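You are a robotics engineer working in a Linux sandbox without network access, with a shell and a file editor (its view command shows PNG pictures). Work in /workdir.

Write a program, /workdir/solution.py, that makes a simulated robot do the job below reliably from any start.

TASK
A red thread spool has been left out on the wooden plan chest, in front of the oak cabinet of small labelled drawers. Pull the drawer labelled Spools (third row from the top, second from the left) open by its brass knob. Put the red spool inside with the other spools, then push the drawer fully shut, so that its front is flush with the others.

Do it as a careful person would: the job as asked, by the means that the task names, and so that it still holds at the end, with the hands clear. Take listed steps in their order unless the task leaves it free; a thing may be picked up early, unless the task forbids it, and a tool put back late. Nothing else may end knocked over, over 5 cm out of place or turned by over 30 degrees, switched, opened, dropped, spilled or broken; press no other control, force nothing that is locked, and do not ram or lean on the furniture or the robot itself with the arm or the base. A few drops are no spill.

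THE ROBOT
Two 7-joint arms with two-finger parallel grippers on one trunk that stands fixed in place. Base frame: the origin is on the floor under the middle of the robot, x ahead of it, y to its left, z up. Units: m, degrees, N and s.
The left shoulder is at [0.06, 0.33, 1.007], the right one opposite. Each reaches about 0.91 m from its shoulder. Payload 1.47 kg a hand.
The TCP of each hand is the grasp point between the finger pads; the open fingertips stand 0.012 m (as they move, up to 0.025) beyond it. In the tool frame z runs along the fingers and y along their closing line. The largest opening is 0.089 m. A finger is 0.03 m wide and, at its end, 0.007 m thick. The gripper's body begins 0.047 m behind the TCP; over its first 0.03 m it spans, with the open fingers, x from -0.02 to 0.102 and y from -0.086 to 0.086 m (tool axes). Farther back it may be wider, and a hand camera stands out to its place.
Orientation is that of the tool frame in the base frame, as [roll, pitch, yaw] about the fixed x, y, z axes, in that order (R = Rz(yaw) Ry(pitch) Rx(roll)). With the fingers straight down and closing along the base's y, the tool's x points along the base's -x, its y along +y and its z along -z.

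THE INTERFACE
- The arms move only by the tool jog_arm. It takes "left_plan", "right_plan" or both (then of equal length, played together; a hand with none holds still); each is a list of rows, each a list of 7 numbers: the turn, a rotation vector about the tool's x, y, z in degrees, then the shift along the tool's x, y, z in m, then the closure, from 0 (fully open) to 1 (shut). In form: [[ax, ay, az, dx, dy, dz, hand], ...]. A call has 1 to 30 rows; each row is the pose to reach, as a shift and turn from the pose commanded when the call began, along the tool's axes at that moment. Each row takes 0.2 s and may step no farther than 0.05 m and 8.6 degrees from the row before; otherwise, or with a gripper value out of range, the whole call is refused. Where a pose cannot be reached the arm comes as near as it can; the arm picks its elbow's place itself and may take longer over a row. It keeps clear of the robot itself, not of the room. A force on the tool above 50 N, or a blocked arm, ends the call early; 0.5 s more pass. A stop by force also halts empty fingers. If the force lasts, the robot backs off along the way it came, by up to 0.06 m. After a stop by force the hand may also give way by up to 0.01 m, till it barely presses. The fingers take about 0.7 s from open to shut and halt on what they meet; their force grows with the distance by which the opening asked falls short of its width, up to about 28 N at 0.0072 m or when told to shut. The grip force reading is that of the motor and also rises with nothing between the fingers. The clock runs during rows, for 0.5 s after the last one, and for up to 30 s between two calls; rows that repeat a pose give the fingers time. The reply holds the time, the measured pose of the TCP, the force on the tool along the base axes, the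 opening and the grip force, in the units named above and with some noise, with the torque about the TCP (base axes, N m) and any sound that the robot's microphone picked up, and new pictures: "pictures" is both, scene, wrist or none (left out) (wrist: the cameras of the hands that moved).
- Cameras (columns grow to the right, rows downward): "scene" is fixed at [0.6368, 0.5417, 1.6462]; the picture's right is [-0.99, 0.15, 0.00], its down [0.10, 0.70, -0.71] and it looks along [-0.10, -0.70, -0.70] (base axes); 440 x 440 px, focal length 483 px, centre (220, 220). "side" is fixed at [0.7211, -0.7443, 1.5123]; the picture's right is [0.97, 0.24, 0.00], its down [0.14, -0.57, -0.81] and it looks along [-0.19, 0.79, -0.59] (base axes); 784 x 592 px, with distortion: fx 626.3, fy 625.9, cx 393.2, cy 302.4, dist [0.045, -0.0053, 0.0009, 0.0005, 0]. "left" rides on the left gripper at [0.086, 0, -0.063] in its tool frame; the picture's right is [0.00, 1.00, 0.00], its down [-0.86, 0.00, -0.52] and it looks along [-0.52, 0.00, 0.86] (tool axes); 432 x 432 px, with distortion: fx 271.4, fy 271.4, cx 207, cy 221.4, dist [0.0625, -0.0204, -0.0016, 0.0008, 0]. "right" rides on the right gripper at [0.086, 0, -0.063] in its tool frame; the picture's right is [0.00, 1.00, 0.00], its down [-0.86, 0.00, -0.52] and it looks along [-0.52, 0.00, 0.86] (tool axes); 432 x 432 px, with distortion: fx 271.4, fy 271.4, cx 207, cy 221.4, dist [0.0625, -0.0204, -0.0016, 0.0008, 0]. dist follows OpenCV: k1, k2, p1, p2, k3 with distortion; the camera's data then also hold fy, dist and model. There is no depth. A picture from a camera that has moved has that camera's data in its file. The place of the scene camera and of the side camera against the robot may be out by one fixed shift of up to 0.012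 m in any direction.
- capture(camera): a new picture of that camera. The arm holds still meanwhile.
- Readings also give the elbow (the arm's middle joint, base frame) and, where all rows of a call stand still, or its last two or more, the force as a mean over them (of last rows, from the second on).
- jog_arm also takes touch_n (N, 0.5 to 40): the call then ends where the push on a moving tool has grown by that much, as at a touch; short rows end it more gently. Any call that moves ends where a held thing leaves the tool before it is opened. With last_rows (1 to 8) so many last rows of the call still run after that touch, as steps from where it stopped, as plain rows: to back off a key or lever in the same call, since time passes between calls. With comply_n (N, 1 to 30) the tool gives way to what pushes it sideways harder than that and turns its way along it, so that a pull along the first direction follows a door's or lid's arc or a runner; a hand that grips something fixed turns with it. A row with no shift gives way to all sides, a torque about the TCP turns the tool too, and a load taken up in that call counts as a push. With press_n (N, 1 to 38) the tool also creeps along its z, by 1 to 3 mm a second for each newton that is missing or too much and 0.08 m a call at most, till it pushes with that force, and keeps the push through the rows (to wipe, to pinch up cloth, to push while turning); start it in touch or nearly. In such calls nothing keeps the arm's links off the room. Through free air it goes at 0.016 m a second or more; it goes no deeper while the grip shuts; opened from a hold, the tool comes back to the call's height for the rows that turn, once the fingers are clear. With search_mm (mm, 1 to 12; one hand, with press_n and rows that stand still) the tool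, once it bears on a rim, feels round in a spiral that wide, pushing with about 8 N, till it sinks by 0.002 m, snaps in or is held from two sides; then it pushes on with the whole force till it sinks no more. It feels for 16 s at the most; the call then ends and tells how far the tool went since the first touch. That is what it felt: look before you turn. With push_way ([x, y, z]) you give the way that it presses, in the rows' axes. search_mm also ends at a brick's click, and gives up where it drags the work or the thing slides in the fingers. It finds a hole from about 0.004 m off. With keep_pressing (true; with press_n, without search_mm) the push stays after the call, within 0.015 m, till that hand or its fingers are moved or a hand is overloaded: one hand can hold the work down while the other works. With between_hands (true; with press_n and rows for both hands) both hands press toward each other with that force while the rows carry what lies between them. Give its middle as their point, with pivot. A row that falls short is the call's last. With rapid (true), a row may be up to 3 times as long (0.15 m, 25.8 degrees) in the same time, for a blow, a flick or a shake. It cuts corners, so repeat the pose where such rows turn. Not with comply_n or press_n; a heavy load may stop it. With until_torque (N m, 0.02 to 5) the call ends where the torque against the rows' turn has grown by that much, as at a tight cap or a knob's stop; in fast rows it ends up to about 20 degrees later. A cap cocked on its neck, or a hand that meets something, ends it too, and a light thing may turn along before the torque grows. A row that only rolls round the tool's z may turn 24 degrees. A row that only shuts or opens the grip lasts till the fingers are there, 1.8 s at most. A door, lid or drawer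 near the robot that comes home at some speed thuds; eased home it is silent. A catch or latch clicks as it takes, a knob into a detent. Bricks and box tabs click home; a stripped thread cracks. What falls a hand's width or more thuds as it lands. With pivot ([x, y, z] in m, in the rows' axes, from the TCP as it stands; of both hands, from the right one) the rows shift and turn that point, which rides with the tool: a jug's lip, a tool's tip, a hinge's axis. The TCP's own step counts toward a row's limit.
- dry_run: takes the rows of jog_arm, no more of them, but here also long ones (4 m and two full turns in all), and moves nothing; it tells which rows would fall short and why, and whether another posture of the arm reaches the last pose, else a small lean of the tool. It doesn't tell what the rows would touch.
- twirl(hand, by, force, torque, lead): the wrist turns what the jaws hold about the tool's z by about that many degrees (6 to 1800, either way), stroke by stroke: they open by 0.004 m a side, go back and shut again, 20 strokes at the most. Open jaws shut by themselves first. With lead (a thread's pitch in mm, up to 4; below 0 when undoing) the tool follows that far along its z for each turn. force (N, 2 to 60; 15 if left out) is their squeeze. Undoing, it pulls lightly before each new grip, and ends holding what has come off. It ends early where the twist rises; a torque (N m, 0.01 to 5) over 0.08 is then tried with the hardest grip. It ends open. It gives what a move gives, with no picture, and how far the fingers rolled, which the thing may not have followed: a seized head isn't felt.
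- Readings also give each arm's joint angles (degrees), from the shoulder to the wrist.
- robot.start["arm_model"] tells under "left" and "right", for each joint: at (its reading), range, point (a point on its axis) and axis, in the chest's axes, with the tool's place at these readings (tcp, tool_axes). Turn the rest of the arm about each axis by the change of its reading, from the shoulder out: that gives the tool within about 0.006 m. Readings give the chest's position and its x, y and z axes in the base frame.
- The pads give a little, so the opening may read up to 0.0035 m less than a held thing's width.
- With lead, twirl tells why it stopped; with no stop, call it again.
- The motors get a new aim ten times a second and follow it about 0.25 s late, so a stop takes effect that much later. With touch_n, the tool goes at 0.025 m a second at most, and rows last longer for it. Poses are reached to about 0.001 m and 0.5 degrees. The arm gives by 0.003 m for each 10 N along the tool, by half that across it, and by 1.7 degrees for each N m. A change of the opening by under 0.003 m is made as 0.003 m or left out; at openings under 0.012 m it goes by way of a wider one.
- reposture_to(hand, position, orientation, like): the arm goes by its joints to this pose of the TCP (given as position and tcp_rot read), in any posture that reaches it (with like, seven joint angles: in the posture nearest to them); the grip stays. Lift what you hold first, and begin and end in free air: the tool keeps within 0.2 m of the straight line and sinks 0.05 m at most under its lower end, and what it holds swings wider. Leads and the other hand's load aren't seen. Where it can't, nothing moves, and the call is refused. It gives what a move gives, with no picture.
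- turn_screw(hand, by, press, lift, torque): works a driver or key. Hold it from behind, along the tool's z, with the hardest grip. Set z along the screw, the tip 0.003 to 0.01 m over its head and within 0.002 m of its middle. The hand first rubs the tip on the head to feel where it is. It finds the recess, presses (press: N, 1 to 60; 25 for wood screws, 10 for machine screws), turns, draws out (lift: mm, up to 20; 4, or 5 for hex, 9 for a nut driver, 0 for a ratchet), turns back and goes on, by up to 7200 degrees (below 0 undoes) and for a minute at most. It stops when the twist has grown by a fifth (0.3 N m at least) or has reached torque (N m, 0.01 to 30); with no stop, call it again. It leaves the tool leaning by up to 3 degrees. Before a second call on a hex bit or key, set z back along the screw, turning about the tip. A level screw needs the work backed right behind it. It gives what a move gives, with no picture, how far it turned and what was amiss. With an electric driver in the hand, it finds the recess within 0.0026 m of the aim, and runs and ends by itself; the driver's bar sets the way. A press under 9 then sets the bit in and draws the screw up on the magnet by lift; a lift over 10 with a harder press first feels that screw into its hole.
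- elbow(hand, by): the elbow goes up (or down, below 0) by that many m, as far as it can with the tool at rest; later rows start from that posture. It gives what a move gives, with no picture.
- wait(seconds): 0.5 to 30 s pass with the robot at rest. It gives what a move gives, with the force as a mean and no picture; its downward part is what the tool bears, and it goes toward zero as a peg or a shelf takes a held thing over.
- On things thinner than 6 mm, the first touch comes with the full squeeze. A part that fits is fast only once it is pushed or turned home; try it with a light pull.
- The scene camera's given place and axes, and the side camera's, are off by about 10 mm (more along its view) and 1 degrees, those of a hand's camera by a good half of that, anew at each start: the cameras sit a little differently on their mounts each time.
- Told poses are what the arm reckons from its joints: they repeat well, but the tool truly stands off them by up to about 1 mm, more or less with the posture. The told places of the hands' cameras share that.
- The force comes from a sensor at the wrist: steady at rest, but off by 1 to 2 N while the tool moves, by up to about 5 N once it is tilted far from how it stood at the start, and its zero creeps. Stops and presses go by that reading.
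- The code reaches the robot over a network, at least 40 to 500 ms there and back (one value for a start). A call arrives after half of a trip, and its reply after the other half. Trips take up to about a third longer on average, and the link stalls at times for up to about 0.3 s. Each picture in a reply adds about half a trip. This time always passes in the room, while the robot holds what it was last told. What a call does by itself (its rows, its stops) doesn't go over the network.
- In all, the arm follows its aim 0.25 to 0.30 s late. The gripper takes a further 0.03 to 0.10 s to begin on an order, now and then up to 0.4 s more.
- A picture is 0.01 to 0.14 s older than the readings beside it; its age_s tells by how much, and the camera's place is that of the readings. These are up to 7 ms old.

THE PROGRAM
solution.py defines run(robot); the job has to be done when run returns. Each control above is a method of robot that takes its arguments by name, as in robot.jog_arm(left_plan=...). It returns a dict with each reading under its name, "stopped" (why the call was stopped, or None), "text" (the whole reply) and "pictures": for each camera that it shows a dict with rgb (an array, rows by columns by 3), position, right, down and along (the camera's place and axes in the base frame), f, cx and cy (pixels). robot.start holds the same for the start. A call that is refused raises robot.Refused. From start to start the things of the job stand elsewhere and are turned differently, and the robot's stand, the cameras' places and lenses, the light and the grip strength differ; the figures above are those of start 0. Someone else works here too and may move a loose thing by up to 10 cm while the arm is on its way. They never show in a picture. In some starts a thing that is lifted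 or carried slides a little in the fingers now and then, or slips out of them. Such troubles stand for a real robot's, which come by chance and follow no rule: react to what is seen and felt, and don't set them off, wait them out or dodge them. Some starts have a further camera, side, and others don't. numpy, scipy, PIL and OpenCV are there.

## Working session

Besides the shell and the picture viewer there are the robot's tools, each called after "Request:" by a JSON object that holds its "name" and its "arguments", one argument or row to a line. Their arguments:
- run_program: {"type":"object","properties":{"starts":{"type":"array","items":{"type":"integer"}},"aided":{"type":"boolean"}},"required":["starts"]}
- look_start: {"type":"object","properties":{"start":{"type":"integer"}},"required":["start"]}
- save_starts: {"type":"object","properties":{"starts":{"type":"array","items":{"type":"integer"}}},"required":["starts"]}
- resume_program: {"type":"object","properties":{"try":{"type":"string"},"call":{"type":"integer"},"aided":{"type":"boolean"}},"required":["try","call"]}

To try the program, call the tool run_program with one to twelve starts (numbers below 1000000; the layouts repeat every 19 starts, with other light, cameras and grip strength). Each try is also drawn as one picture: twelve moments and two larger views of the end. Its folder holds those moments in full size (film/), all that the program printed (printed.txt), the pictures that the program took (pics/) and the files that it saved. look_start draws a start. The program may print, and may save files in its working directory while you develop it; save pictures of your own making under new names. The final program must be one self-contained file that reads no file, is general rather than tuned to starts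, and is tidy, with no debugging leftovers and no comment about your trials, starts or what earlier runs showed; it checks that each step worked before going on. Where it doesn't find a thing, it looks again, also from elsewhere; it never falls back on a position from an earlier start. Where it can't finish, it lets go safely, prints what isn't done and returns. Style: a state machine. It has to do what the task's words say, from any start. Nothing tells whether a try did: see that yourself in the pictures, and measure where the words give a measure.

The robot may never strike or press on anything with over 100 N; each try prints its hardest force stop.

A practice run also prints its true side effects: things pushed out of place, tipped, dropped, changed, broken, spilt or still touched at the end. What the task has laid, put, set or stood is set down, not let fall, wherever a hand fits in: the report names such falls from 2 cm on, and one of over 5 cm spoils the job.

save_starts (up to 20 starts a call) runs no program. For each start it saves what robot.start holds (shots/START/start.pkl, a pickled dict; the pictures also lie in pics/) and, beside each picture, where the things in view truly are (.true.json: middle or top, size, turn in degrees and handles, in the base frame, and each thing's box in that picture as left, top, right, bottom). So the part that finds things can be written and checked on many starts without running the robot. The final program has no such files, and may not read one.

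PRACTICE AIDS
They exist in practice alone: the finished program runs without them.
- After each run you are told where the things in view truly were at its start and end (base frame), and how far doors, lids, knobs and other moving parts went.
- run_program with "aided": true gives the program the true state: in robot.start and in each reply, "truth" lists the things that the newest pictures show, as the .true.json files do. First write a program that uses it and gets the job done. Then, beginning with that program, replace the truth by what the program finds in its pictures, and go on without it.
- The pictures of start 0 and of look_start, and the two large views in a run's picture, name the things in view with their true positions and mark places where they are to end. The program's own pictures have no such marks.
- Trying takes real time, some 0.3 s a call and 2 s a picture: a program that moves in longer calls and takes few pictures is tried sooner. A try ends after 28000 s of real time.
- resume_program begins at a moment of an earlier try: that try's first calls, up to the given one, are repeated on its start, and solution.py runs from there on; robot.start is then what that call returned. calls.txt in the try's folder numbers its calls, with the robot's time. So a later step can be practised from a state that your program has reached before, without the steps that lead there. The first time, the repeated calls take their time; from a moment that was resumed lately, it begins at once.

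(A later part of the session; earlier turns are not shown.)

View /workdir/dev/m_left.png

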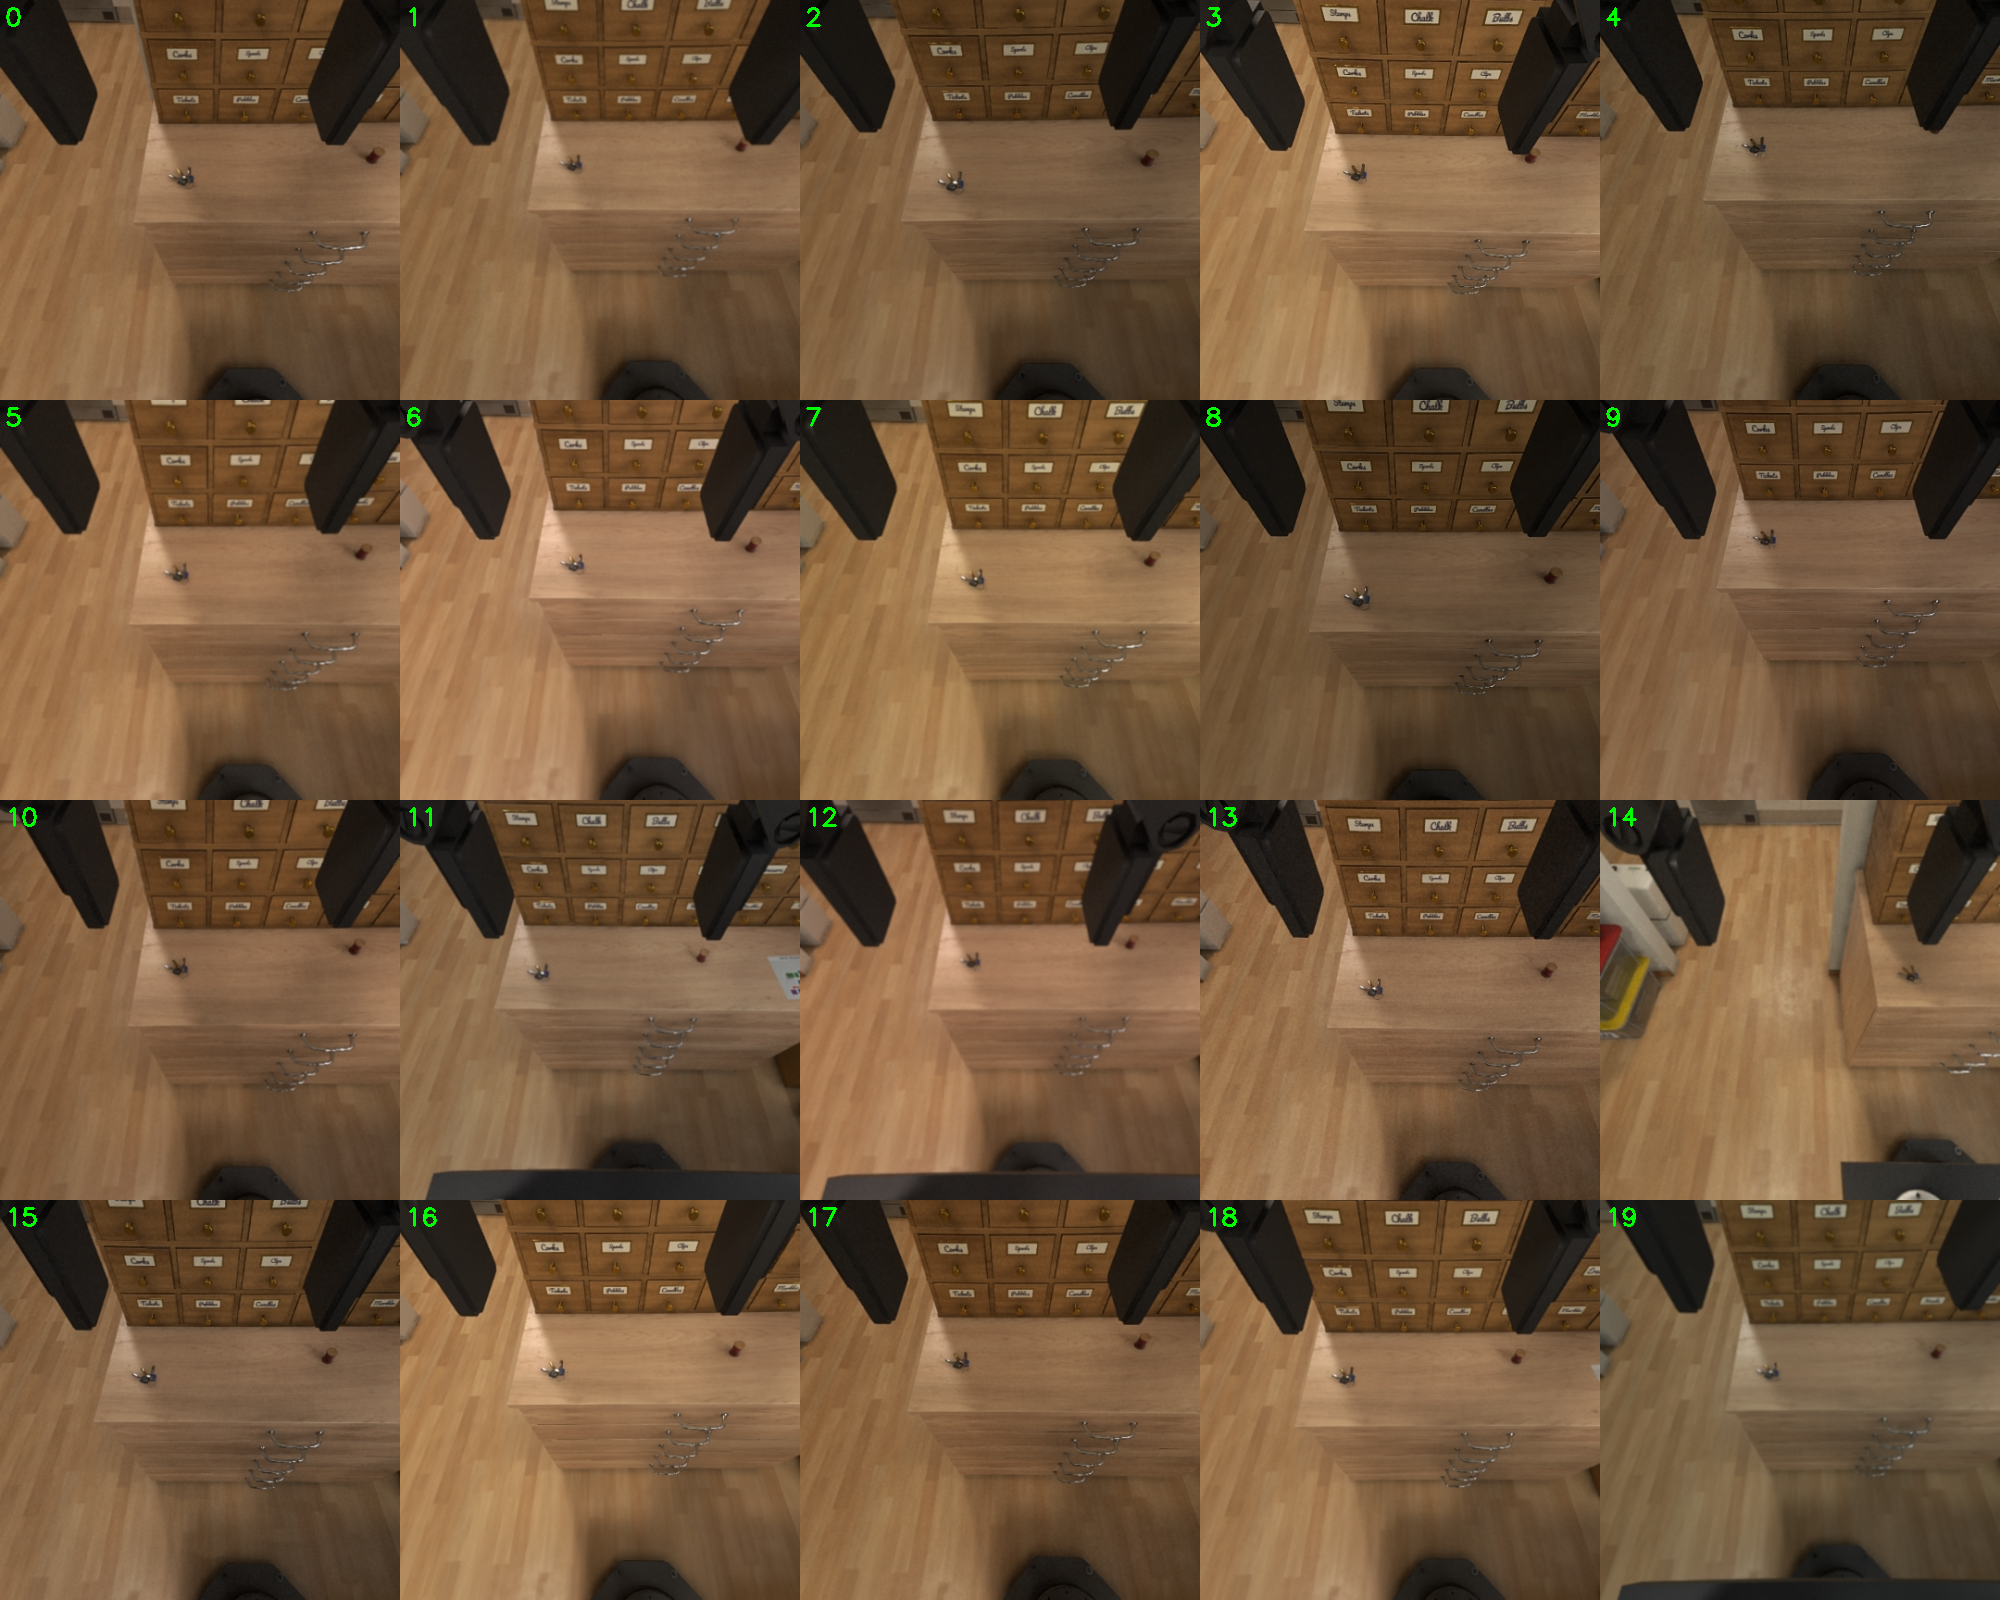

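View /workdir/dev/m_scene.png

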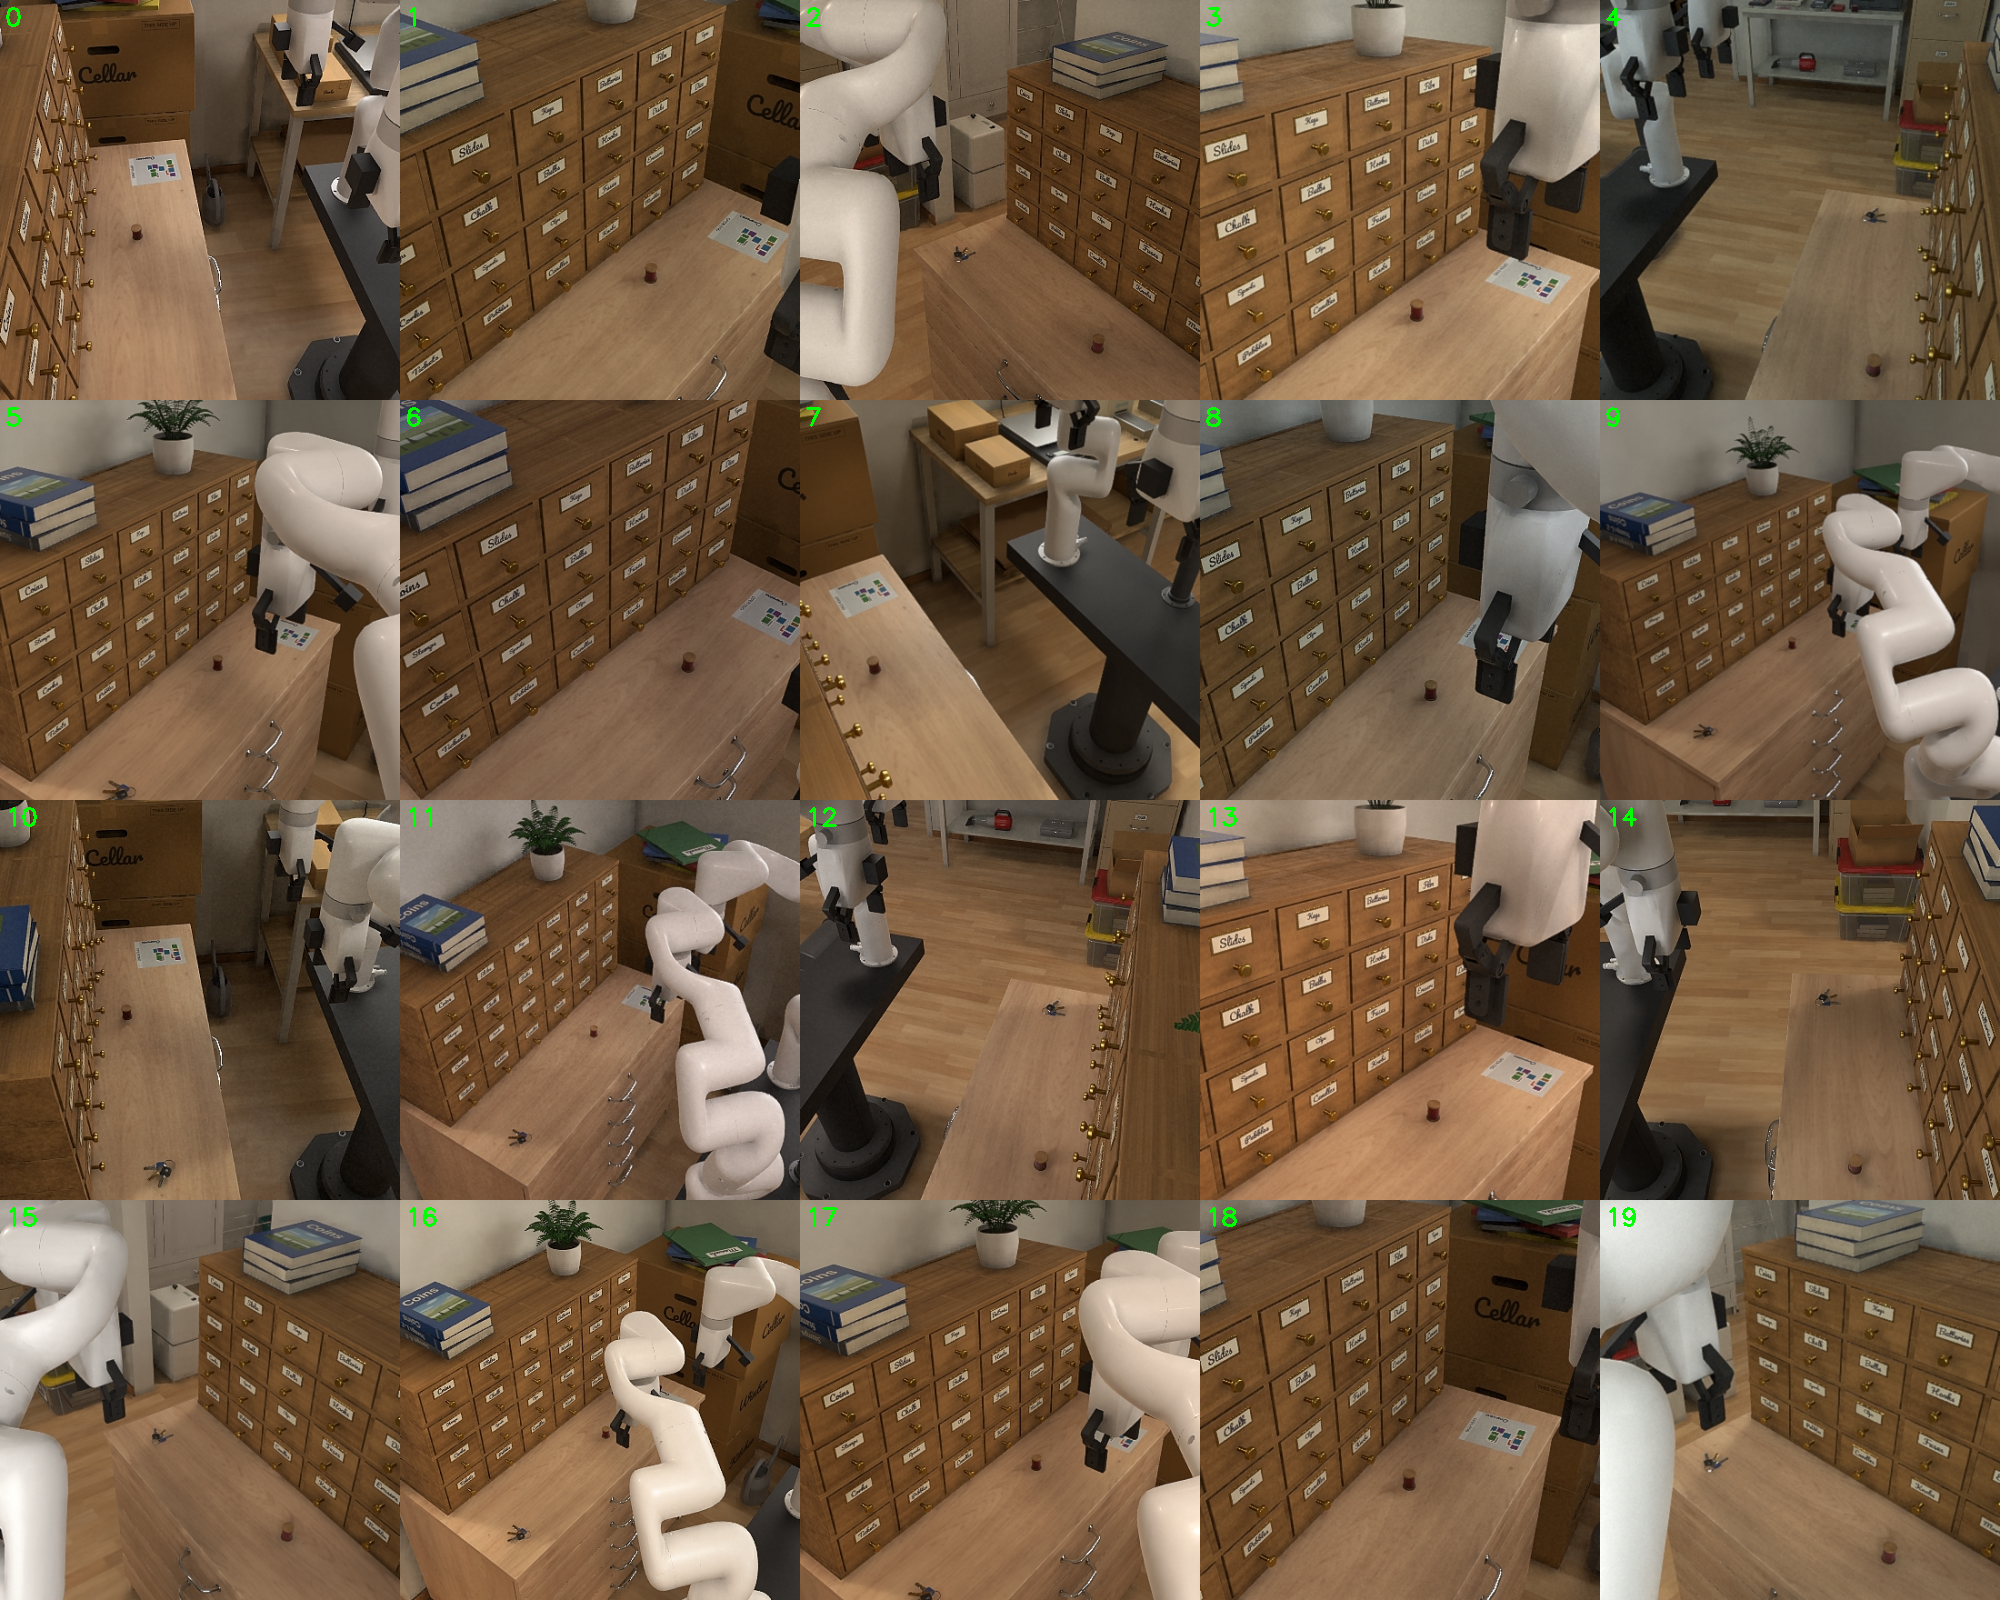

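```bash
cd /workdir; cat > dev/explore_base.py <<'EOF'
import numpy as np, pickle, math
from scipy.spatial.transform import Rotation as Rot
np.set_printoptions(precision=4, suppress=True, linewidth=200)

def tool(tilt, yaw=0.0, roll=0.0):
    """tilt 0: fingers down, 90: fingers along +x"""
    R0 = np.diag([-1.0, 1.0, -1.0])
    return Rot.from_euler('z', yaw, degrees=True).as_matrix() @ Rot.from_euler('y', -tilt, degrees=True).as_matrix() @ R0 @ Rot.from_euler('z', roll, degrees=True).as_matrix()

class B:
    def __init__(s, robot):
        s.r = robot; s.last = dict(robot.start); s.grip = {'left': 0.0, 'right': 0.0}; s.n = 0
    def upd(s, rep):
        s.last.update(rep); return rep
    def pose(s, h):
        return np.array(s.last[h + '_position']), Rot.from_euler('xyz', s.last[h + '_tcp_rot'], degrees=True).as_matrix()
    def show(s, h, tag=''):
        L = s.last
        print(tag, 't', L['time_s'], h, L[h+'_position'], L[h+'_tcp_rot'], 'F', L[h+'_wrist_force'], 'T', L[h+'_ft_torque'], 'gap', L[h+'_finger_gap'], L[h+'_finger_force'], 'q', L[h+'_joint angles'], 'el', L[h+'_elbow'], 'stop', L['stopped'])
    def move(s, h, p=None, R=None, grip=None, step=0.035, astep=6.0, hold=0, tag='', **kw):
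        if grip is not None: s.grip[h] = grip
        while True:
            p0, R0 = s.pose(h)
            pp = p0 if p is None else np.array(p, float); RR = R0 if R is None else R
            d = R0.T @ (pp - p0); w = Rot.from_matrix(R0.T @ RR).as_rotvec(degrees=True)
            n = max(1, math.ceil(np.linalg.norm(d) / step), math.ceil(np.linalg.norm(w) / astep))
            m = min(n, 30 - hold)
            rows = [[*(w * k / n), *(d * k / n), s.grip[h]] for k in range(1, m + 1)]
            rows += [rows[-1]] * hold
            rep = s.upd(s.r.jog_arm(**{h + '_plan': [[float(x) for x in r] for r in rows]}, **kw))
            if m == n or rep['stopped']: break
        s.show(h, tag)
        return rep
    def shot(s, cam, tag):
        rep = s.r.capture(camera=cam)
        pic = rep['pictures'][cam]
        s.n += 1
        pickle.dump({'pic': pic, 'state': {k: v for k, v in s.last.items() if k != 'pictures'}, 'truth': rep.get('truth')}, open(f'shot_{s.n:02d}_{cam}_{tag}.pkl', 'wb'))
        return rep
EOF
cat dev/explore_base.py > solution.py; cat >> solution.py <<'EOF'

def run(robot):
    b = B(robot)
    T = {t['name']: t for t in robot.start['truth']}
    print(T)
    K = np.array(T['spools drawer']['handles'][0]); S = np.array(T['thread spool']['centre'])
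    b.move('left', [0.42, 0.15, 1.08], tool(65))
    rep = b.shot('left', 'far'); print(rep['text']); print(rep.keys())
    b.move('left', [0.45, 0.10, 1.0], tool(75)); b.shot('left', 'far2')
    b.move('left', K + [-0.2, 0, 0.04], tool(60)); b.shot('left', 'mid')
    b.move('left', K + [-0.1, 0.06, 0.03], tool(60)); b.shot('left', 'near_l')
    b.move('left', K + [-0.1, -0.06, 0.03], tool(60)); b.shot('left', 'near_r')
    b.move('left', K + [-0.06, 0, 0.0], tool(60)); b.shot('left', 'near')
    b.move('left', K + [-0.007, 0, 0.004], tool(60), grip=0.5, step=0.01, touch_n=5); b.shot('left', 'at')
    b.shot('scene', 'at'); b.shot('side', 'at')
    rep = b.move('left', grip=1.0, hold=2); print(rep['text']); b.shot('left', 'grip')
    p, R = b.pose('left')
    for k in range(1, 4):
        b.move('left', p - [0.004 * k, 0, 0], R, step=0.002, hold=2, tag='pull')
    for k in range(1, 10):
        rep = b.move('left', p - [0.02 * k, 0, 0], R, step=0.005, hold=2, tag='pull')
    print(rep['text'])
    b.shot('left', 'open'); b.shot('scene', 'open'); b.shot('side', 'open')
    b.move('left', grip=0.5, hold=2)
    p, R = b.pose('left')
    b.move('left', p - [0.05, 0, 0], R)
    b.move('left', p + [-0.05, 0, 0.15], tool(30), grip=0.0); b.shot('left', 'in0')
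    b.move('left', [K[0] - 0.10, K[1], 1.06], tool(0)); b.shot('left', 'in1')
    b.move('left', [K[0] - 0.09, K[1], 1.0], tool(0)); b.shot('left', 'in2')
    b.move('left', [K[0] - 0.10, K[1] + 0.04, 1.02], tool(0)); b.shot('left', 'in3')
    b.shot('scene', 'in'); b.shot('side', 'in')
    b.move('left', [0.45, 0.3, 1.15], tool(0))
    b.move('right', S + [-0.03, 0, 0.15], tool(0)); b.shot('right', 'sp1')
    b.move('right', S + [0, 0, 0.07], tool(0)); b.shot('right', 'sp2')
    b.shot('scene', 'sp'); b.shot('side', 'sp')
EOF
```

```text
(no output)
```

Request:
{"name": "run_program", "arguments": {
  "starts": [0],
  "aided": true
}}

```text
start 0: the program ran to its end; ended at 68 s after 52 calls; force stops 0; side effects: none; picture: runs/002_start0/film.png
truly, at the start (base frame, m): spools drawer middle [0.933, 0.073, 0.897], slid to 0.0 (shut 0.0, open 0.21); thread spool middle [0.694, -0.25, 0.758], turned 0.0 degrees
truly, at the end (base frame, m): spools drawer middle [0.753, 0.073, 0.897], slid to 0.1801 (shut 0.0, open 0.21); thread spool middle [0.694, -0.25, 0.758], turned 0.0 degrees; spools drawer box top [0.75, 0.073, 0.875], turned -90.0 degrees; top plan chest drawer middle [0.755, -0.16, 0.636], slid to 0.0 (shut 0.0, open 0.513); knobs drawer middle [0.933, -0.237, 0.782], slid to 0.0 (shut 0.0, open 0.21); fuses drawer middle [0.933, -0.237, 0.897], slid to 0.0 (shut 0.0, open 0.21); marbles drawer middle [0.933, -0.393, 0.782], slid to 0.0 (shut 0.0, open 0.21); thread spool middle [0.693, 0.03, 0.893], turned 62.0 degrees; erasers drawer middle [0.933, -0.393, 0.897], slid to 0.0 (shut 0.0, open 0.21); bag with stamps middle [0.63, -0.52, 0.74], its own corners [[0.559, -0.589, 0.74], [0.708, -0.581, 0.74], [0.701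, -0.451, 0.74], [0.552, -0.459, 0.74]], 100% lying open; candles drawer middle [0.933, -0.082, 0.782], slid to 0.0 (shut 0.0, open 0.21); clips drawer middle [0.933, -0.082, 0.897], slid to 0.0 (shut 0.0, open 0.21); thread spool middle [0.787, 0.029, 0.893], turned -173.0 degrees; hooks drawer middle [0.933, -0.237, 1.012], slid to 0.0 (shut 0.0, open 0.21); thread spool middle [0.694, 0.073, 0.893], turned 83.0 degrees; thread spool middle [0.739, 0.073, 0.893], turned 67.0 degrees
truly, parts that move: spools drawer slides from 0 (shut) to 210 (open) mm: 0 at the start, 0 to 180.1 on the way, 180.1 at the end; chalk drawer slides from 0 (shut) to 210 (open) mm: 0 at the start, 0 to 0 on the way, 0 at the end; pebbles drawer slides from 0 (shut) to 210 (open) mm: 0 at the start, 0 to 0 on the way, 0 at the end; corks drawer slides from 0 (shut) to 210 (open) mm: 0 at the start, 0 to 0 on the way, 0 at the end; clips drawer slides from 0 (shut) to 210 (open) mm: 0 at the start, 0 to 0 on the way, 0 at the end; stamps drawer slides from 0 (shut) to 210 (open) mm: 0 at the start, 0 to 0 on the way, 0 at the end; bulbs drawer slides from 0 (shut) to 210 (open) mm: 0 at the start, 0 to 0 on the way, 0 at the end; slides drawer slides from 0 (shut) to 210 (open) mm: 0 at the start, 0 to 0 on the way, 0 at the end
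left_ft_torque: [-0.08, -0.09, -0.05]
left_finger_gap: 0.0208
left_finger_force: 27.7
left_joint angles: [35.2, 16.4, -6.8, 120.5, -116.7, 26.7, -43.6]
left_elbow: [0.1721, 0.2588, 1.273]
right_position: [0.3482, -0.179, 1.2016]
right_tcp_rot: [179.9, -0.1, 179.9]
right_wrist_force: [-0.1, -0.2, 0.3]
right_mean force: [0.0, -0.13, 0.29]
right_ft_torque: [0.04, -0.02, -0.01]
right_finger_gap: 0.0888
right_finger_force: 0.0
right_joint angles: [65.7, -26.9, -24.7, 100.1, -11.1, 104.3, -139.3]
right_elbow: [0.0431, -0.4211, 1.2901]
left joints allow a turn about the tool's z of: [220.0, -220.0]
chest position: [0.0002, -0.0001, 1.0071]
chest axes: [[1.0, 0.0, -0.0001], [0.0, 1.0, 0.0001], [0.0001, -0.0001, 1.0]]
 t 47.3 left [0.6162, 0.0722, 0.906] [179.9, 60.0, 179.9] F [0.0, -0.2, -0.1] T [0.05, -0.03, 0.03] gap 0.0444 0.1 q [35.2, 16.3, -6.7, 120.6, -116.7, 26.7, -43.6] el [0.1721, 0.2588, 1.273] stop None
 t 48.5 left [0.5634, 0.073, 0.9049] [180.0, 60.0, 179.8] F [0.0, -0.7, -0.2] T [0.07, -0.04, 0.09] gap 0.0444 0.1 q [37.6, 9.1, -4.9, 130.5, -116.4, 30.9, -41.5] el [0.14, 0.274, 1.288] stop None
 t 50.8 left [0.5668, 0.0715, 1.0564] [180.0, 29.7, -180.0] F [-0.1, 0.0, 0.2] T [0.03, 0.0, 0.01] gap 0.0888 0.0 q [36.1, -0.8, -4.7, 112.9, -21.9, 44.1, -135.9] el [0.1009, 0.3051, 1.301] stop None
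 t 53.2 left [0.6822, 0.0737, 1.0585] [179.9, 5.0, -180.0] F [-0.2, 0.0, -0.1] T [0.0, -0.03, 0.0] gap 0.0888 0.1 q [24.4, 48.0, -4.0, 32.3, 1.1, 95.2, -158.0] el [0.292, 0.229, 1.1639] stop None
 t 54.5 left [0.6858, 0.0737, 1.049] [179.8, 4.2, -180.0] F [0.2, -0.1, -0.1] T [0.02, 0.04, 0.01] gap 0.0888 0.0 q [23.7, 53.2, -3.3, 24.5, 0.9, 98.6, -158.0] el [0.3053, 0.226, 1.1409] stop None
 t 55.9 left [0.6901, 0.0871, 1.0385] [-179.7, 2.8, 179.8] F [0.0, 0.0, 0.2] T [0.01, 0.01, 0.0] gap 0.0888 0.1 q [22.0, 54.5, -2.7, 23.4, 1.5, 99.3, -159.4] el [0.31, 0.2318, 1.134] stop None
 t 60.8 left [0.45, 0.2991, 1.15] [179.9, -0.1, -179.8] F [0.3, -0.2, 0.1] T [0.04, 0.05, 0.0] gap 0.0888 0.1 q [14.2, -14.7, -7.8, 101.9, -2.1, 92.8, -173.3] el [0.0379, 0.343, 1.304] stop None
 t 65.1 right [0.6639, -0.2496, 0.9092] [179.8, 0.0, 179.8] F [0.1, -0.4, 0.2] T [0.06, 0.02, -0.01] gap 0.0888 0.1 q [14.3, 30.0, -8.8, 86.0, 5.0, 64.3, -175.3] el [0.2483, -0.29, 1.2349] stop None
 t 67.1 right [0.6939, -0.2498, 0.8274] [180.0, 0.0, -179.6] F [-0.2, -0.5, 0.1] T [0.08, -0.02, -0.01] gap 0.0888 0.1 q [12.4, 41.4, -7.0, 81.3, 5.4, 57.6, -176.2] el [0.2891, -0.2859, 1.192] stop None
```

View /workdir/runs/002_start0/film.png

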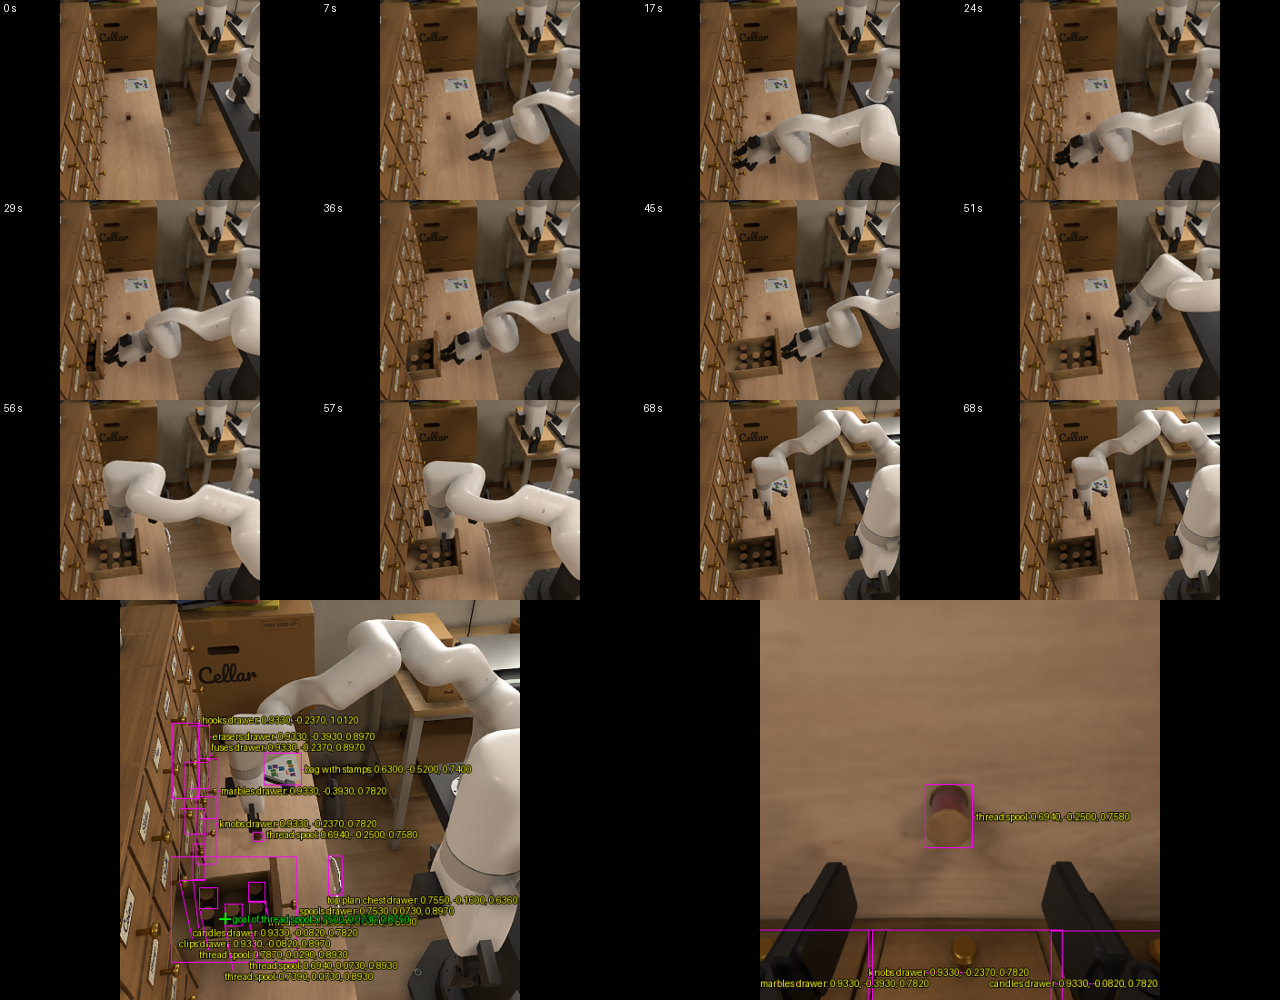

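```bash
cd /workdir; ls runs/002_start0 runs/002_start0/pics | head -100; cut -c1-330 runs/002_start0/printed.txt | head -120
```

```text
runs/002_start0:
calls.txt
film
film.png
pics
printed.txt
shot_01_left_far.pkl
shot_02_left_far2.pkl
shot_03_left_mid.pkl
shot_04_left_near_l.pkl
shot_05_left_near_r.pkl
shot_06_left_near.pkl
shot_07_left_at.pkl
shot_08_scene_at.pkl
shot_09_side_at.pkl
shot_10_left_grip.pkl
shot_11_left_open.pkl
shot_12_scene_open.pkl
shot_13_side_open.pkl
shot_14_left_in0.pkl
shot_15_left_in1.pkl
shot_16_left_in2.pkl
shot_17_left_in3.pkl
shot_18_scene_in.pkl
shot_19_side_in.pkl
shot_20_right_sp1.pkl
shot_21_right_sp2.pkl
shot_22_scene_sp.pkl
shot_23_side_sp.pkl
solution.py

runs/002_start0/pics:
000_left.json
000_left.png
000_right.json
000_right.png
000_scene.json
000_scene.png
000_side.json
000_side.png
002_left.json
002_left.png
004_left.json
004_left.png
007_left.json
007_left.png
009_left.json
009_left.png
011_left.json
011_left.png
014_left.json
014_left.png
016_left.json
016_left.png
017_scene.json
017_scene.png
018_side.json
018_side.png
020_left.json
020_left.png
037_left.json
037_left.png
038_scene.json
038_scene.png
039_side.json
039_side.png
044_left.json
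044_left.png
046_left.json
046_left.png
048_left.json
048_left.png
051_left.json
051_left.png
052_scene.json
052_scene.png
053_side.json
053_side.png
057_right.json
057_right.png
059_right.json
059_right.png
060_scene.json
060_scene.png
061_side.json
061_side.png
{'spools drawer': {'name': 'spools drawer', 'centre': [0.933, 0.073, 0.897], 'handles': [[0.804, 0.073, 0.901]], 'moves': 'slides', 'axis': [-1.0, 0.0, 0.0], 'now': 0.0, 'shut_open': [0.0, 0.21]}, 'thread spool': {'name': 'thread spool', 'centre': [0.694, -0.25, 0.758], 'size': [0.028, 0.027, 0.036], 'yaw': 0.0, 'tilt': 0, 'foot
 t 3.0 left [0.4198, 0.1493, 1.0792] [180.0, 65.1, 179.8] F [0.0, -0.4, 0.1] T [0.07, 0.0, 0.06] gap 0.0888 0.0 q [43.9, -45.7, -4.9, 158.1, -81.7, 38.1, -84.7] el [-0.0619, 0.453, 1.249] stop None
taken
dict_keys(['stopped', 'text', 'taken', 'truth', 'pictures'])
 t 4.7 left [0.4499, 0.0999, 1.001] [-179.6, 75.0, -179.2] F [-0.2, -0.3, 0.0] T [0.04, -0.03, 0.05] gap 0.0888 0.0 q [42.1, -21.3, 4.6, 155.0, -110.2, 47.8, -43.6] el [0.0141, 0.3662, 1.299] stop None
 t 7.1 left [0.6043, 0.0735, 0.9396] [179.7, 60.2, 179.5] F [-0.1, -0.3, -0.4] T [0.05, -0.07, 0.04] gap 0.0888 0.2 q [33.5, 10.5, -4.7, 123.3, -111.6, 26.2, -50.4] el [0.15, 0.2759, 1.2859] stop None
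 t 9.2 left [0.7034, 0.1321, 0.9311] [-179.6, 59.6, -179.8] F [-0.3, -0.4, -0.2] T [0.07, -0.07, 0.03] gap 0.0888 0.1 q [23.9, 23.3, -8.2, 106.1, -119.8, 14.0, -48.1] el [0.212, 0.27, 1.2562] stop None
 t 11.2 left [0.7054, 0.014, 0.9301] [179.6, 60.1, 180.0] F [0.1, -0.3, 0.3] T [0.06, 0.03, 0.05] gap 0.0888 0.0 q [34.5, 30.9, -6.8, 97.2, -97.6, 23.2, -63.3] el [0.224, 0.225, 1.2319] stop None
 t 12.9 left [0.743, 0.0717, 0.9009] [-179.3, 60.1, -179.7] F [-0.1, -0.4, 0.1] T [0.05, -0.01, 0.04] gap 0.0888 0.0 q [28.5, 35.8, -9.1, 93.0, -109.9, 15.9, -53.7] el [0.2519, 0.236, 1.214] stop None
 t 16.4 left [0.7975, 0.0743, 0.906] [179.5, 60.0, 179.9] F [0.1, -0.2, 0.1] T [0.05, 0.01, 0.03] gap 0.044 0.0 q [24.6, 44.3, -8.3, 80.1, -95.7, 13.6, -69.5] el [0.283, 0.2361, 1.1801] stop None
 t 19.4 left [0.7965, 0.0722, 0.9056] [179.6, 59.9, 179.8] F [-0.5, -3.5, 0.1] T [0.1, -0.03, 0.25] gap 0.0208 27.4 q [24.7, 44.3, -8.2, 80.2, -95.9, 13.4, -69.3] el [0.2831, 0.2362, 1.181] stop None
time_s: 19.4
left_position: [0.7965, 0.0722, 0.9056]
left_tcp_rot: [179.6, 59.9, 179.8]
left_wrist_force: [-0.5, -3.5, 0.1]
left_mean force: [-0.22, -2.31, 0.03]
left_ft_torque: [0.1, -0.03, 0.25]
left_finger_gap: 0.0208
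left_finger_force: 27.4
left_joint angles: [24.7, 44.3, -8.2, 80.2, -95.9, 13.4, -69.3]
left_elbow: [0.2831, 0.2362, 1.181]
right_position: [0.3481, -0.179, 1.2016]
right_tcp_rot: [179.9, -0.1, 179.9]
right_wrist_force: [0.0, 0.0, 0.4]
right_mean force: [-0.03, 0.0, 0.34]
right_ft_torque: [0.01, -0.01, -0.01]
right_finger_gap: 0.0888
right_finger_force: 0.1
right_joint angles: [65.7, -26.9, -24.7, 100.1, -11.1, 104.3, -139.3]
right_elbow: [0.0431, -0.4211, 1.2901]
left joints allow a turn about the tool's z of: [100.0, -250.0]
chest position: [0.0001, -0.0001, 1.0071]
chest axes: [[1.0, 0.0, 0.0], [0.0, 1.0, 0.0001], [0.0, -0.0001, 1.0]]
pull t 21.6 left [0.7952, 0.0723, 0.9057] [179.6, 60.0, 179.8] F [5.0, -4.4, -0.3] T [0.08, -0.09, 0.2] gap 0.0208 28.6 q [24.9, 44.0, -8.4, 80.6, -96.6, 13.5, -68.5] el [0.2818, 0.2349, 1.1822] stop None
pull t 23.6 left [0.788, 0.0724, 0.9059] [179.6, 60.0, 179.8] F [5.6, -3.8, -0.1] T [0.12, 0.0, 0.11] gap 0.0208 27.9 q [25.6, 42.8, -8.8, 82.4, -98.4, 13.7, -66.4] el [0.2769, 0.2351, 1.1869] stop None
pull t 25.2 left [0.7844, 0.0722, 0.9057] [179.6, 60.0, 179.8] F [5.2, -3.6, -0.4] T [0.03, -0.12, 0.09] gap 0.0208 27.9 q [25.9, 42.1, -8.9, 83.3, -99.3, 13.8, -65.4] el [0.2749, 0.235, 1.1898] stop None
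pull t 26.8 left [0.7768, 0.0723, 0.9058] [179.6, 59.6, 179.8] F [5.2, -4.2, -0.3] T [0.05, -0.14, 0.14] gap 0.0208 27.6 q [26.3, 40.8, -9.0, 85.2, -99.9, 14.0, -64.7] el [0.2701, 0.235, 1.195] stop None
pull t 29.0 left [0.7573, 0.0725, 0.9056] [179.7, 59.9, 179.8] F [5.7, -3.4, 0.3] T [0.09, -0.02, 0.05] gap 0.0208 27.8 q [27.8, 37.6, -9.3, 89.9, -104.8, 15.2, -59.2] el [0.258, 0.2348, 1.2081] stop None
pull t 31.2 left [0.7368, 0.0723, 0.9057] [179.7, 59.9, 179.8] F [5.4, -3.2, 0.0] T [0.01, -0.06, 0.02] gap 0.0208 27.9 q [29.1, 34.3, -9.3, 94.8, -108.4, 16.6, -55.3] el [0.2461, 0.2358, 1.2198] stop None
pull t 33.4 left [0.7169, 0.0723, 0.9055] [179.7, 59.9, 179.8] F [5.7, -3.6, -0.3] T [0.1, -0.01, 0.12] gap 0.0208 27.5 q [30.2, 31.1, -9.0, 99.4, -111.2, 18.2, -52.1] el [0.2331, 0.2391, 1.2309] stop None
pull t 35.6 left [0.6958, 0.0722, 0.9056] [179.3, 60.2, 179.7] F [5.2, -2.9, 0.1] T [-0.04, 0.01, -0.07] gap 0.0208 27.8 q [31.5, 27.9, -8.7, 104.2, -113.2, 20.6, -49.5] el [0.2202, 0.2408, 1.2419] stop None
pull t 37.6 left [0.6771, 0.0723, 0.906] [179.3, 59.9, 179.7] F [5.5, -3.1, 0.4] T [-0.02, -0.01, -0.05] gap 0.0208 28.5 q [32.5, 25.1, -8.4, 108.2, -113.9, 21.9, -48.3] el [0.209, 0.244, 1.25] stop None
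pull t 39.9 left [0.656, 0.0724, 0.9059] [179.2, 59.9, 179.7] F [4.8, -3.2, 0.0] T [0.05, -0.05, 0.07] gap 0.0208 27.5 q [33.5, 22.0, -7.9, 112.6, -114.9, 23.7, -46.7] el [0.196, 0.2489, 1.259] stop None
pull t 41.9 left [0.637, 0.0722, 0.9058] [179.7, 59.6, 179.9] F [5.4, -3.1, 0.0] T [0.24, -0.02, 0.22] gap 0.0208 28.4 q [34.2, 19.3, -7.4, 116.3, -115.6, 24.5, -45.5] el [0.1839, 0.2539, 1.2659] stop None
pull t 44.1 left [0.6165, 0.0722, 0.906] [179.9, 60.0, 179.9] F [5.4, -3.2, -0.1] T [-0.08, -0.09, -0.05] gap 0.0208 27.7 q [35.2, 16.4, -6.8, 120.5, -116.7, 26.7, -43.6] el [0.1721, 0.2588, 1.273] stop None
time_s: 44.1
left_position: [0.6165, 0.0722, 0.906]
left_tcp_rot: [179.9, 60.0, 179.9]
left_wrist_force: [5.4, -3.2, -0.1]
left_mean force: [5.3, -3.03, -0.09]
left_ft_torque: [-0.08, -0.09, -0.05]
left_finger_gap: 0.0208
left_finger_force: 27.7
left_joint angles: [35.2, 16.4, -6.8, 120.5, -116.7, 26.7, -43.6]
left_elbow: [0.1721, 0.2588, 1.273]
right_position: [0.3482, -0.179, 1.2016]
right_tcp_rot: [179.9, -0.1, 179.9]
right_wrist_force: [-0.1, -0.2, 0.3]
right_mean force: [0.0, -0.13, 0.29]
right_ft_torque: [0.04, -0.02, -0.01]
right_finger_gap: 0.0888
right_finger_force: 0.0
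right_joint angles: [65.7, -26.9, -24.7, 100.1, -11.1, 104.3, -139.3]
right_elbow: [0.0431, -0.4211, 1.2901]
left joints allow a turn about the tool's z of: [220.0, -220.0]
chest position: [0.0002, -0.0001, 1.0071]
chest axes: [[1.0, 0.0, -0.0001], [0.0, 1.0, 0.0001], [0.0001, -0.0001, 1.0]]
 t 47.3 left [0.6162, 0.0722, 0.906] [179.9, 60.0, 179.9] F [0.0, -0.2, -0.1] T [0.05, -0.03, 0.03] gap 0.0444 0.1 q [35.2, 16.3, -6.7, 120.6, -116.7, 26.7, -43.6] el [0.1721, 0.2588, 1.273] stop None
 t 48.5 left [0.5634, 0.073, 0.9049] [180.0, 60.0, 179.8] F [0.0, -0.7, -0.2] T [0.07, -0.04, 0.09] gap 0.0444 0.1 q [37.6, 9.1, -4.9, 130.5, -116.4, 30.9, -41.5] el [0.14, 0.274, 1.288] stop None
 t 50.8 left [0.5668, 0.0715, 1.0564] [180.0, 29.7, -180.0] F [-0.1, 0.0, 0.2] T [0.03, 0.0, 0.01] gap 0.0888 0.0 q [36.1, -0.8, -4.7, 112.9, -21.9, 44.1, -135.9] el [0.1009, 0.3051, 1.301] stop None
 t 53.2 left [0.6822, 0.0737, 1.0585] [179.9, 5.0, -180.0] F [-0.2, 0.0, -0.1] T [0.0, -0.03, 0.0] gap 0.0888 0.1 q [24.4, 48.0, -4.0, 32.3, 1.1, 95.2, -158.0] el [0.292, 0.229, 1.1639] stop None
 t 54.5 left [0.6858, 0.0737, 1.049] [179.8, 4.2, -180.0] F [0.2, -0.1, -0.1] T [0.02, 0.04, 0.01] gap 0.0888 0.0 q [23.7, 53.2, -3.3, 24.5, 0.9, 98.6, -158.0] el [0.3053, 0.226, 1.1409] stop None
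 t 55.9 left [0.6901, 0.0871, 1.0385] [-179.7, 2.8, 179.8] F [0.0, 0.0, 0.2] T [0.01, 0.01, 0.0] gap 0.0888 0.1 q [22.0, 54.5, -2.7, 23.4, 1.5, 99.3, -159.4] el [0.31, 0.2318, 1.134] stop None
 t 60.8 left [0.45, 0.2991, 1.15] [179.9, -0.1, -179.8] F [0.3, -0.2, 0.1] T [0.04, 0.05, 0.0] gap 0.0888 0.1 q [14.2, -14.7, -7.8, 101.9, -2.1, 92.8, -173.3] el [0.0379, 0.343, 1.304] stop None
 t 65.1 right [0.6639, -0.2496, 0.9092] [179.8, 0.0, 179.8] F [0.1, -0.4, 0.2] T [0.06, 0.02, -0.01] gap 0.0888 0.1 q [14.3, 30.0, -8.8, 86.0, 5.0, 64.3, -175.3] el [0.2483, -0.29, 1.2349] stop None
 t 67.1 right [0.6939, -0.2498, 0.8274] [180.0, 0.0, -179.6] F [-0.2, -0.5, 0.1] T [0.08, -0.02, -0.01] gap 0.0888 0.1 q [12.4, 41.4, -7.0, 81.3, 5.4, 57.6, -176.2] el [0.2891, -0.2859, 1.192] stop None
```

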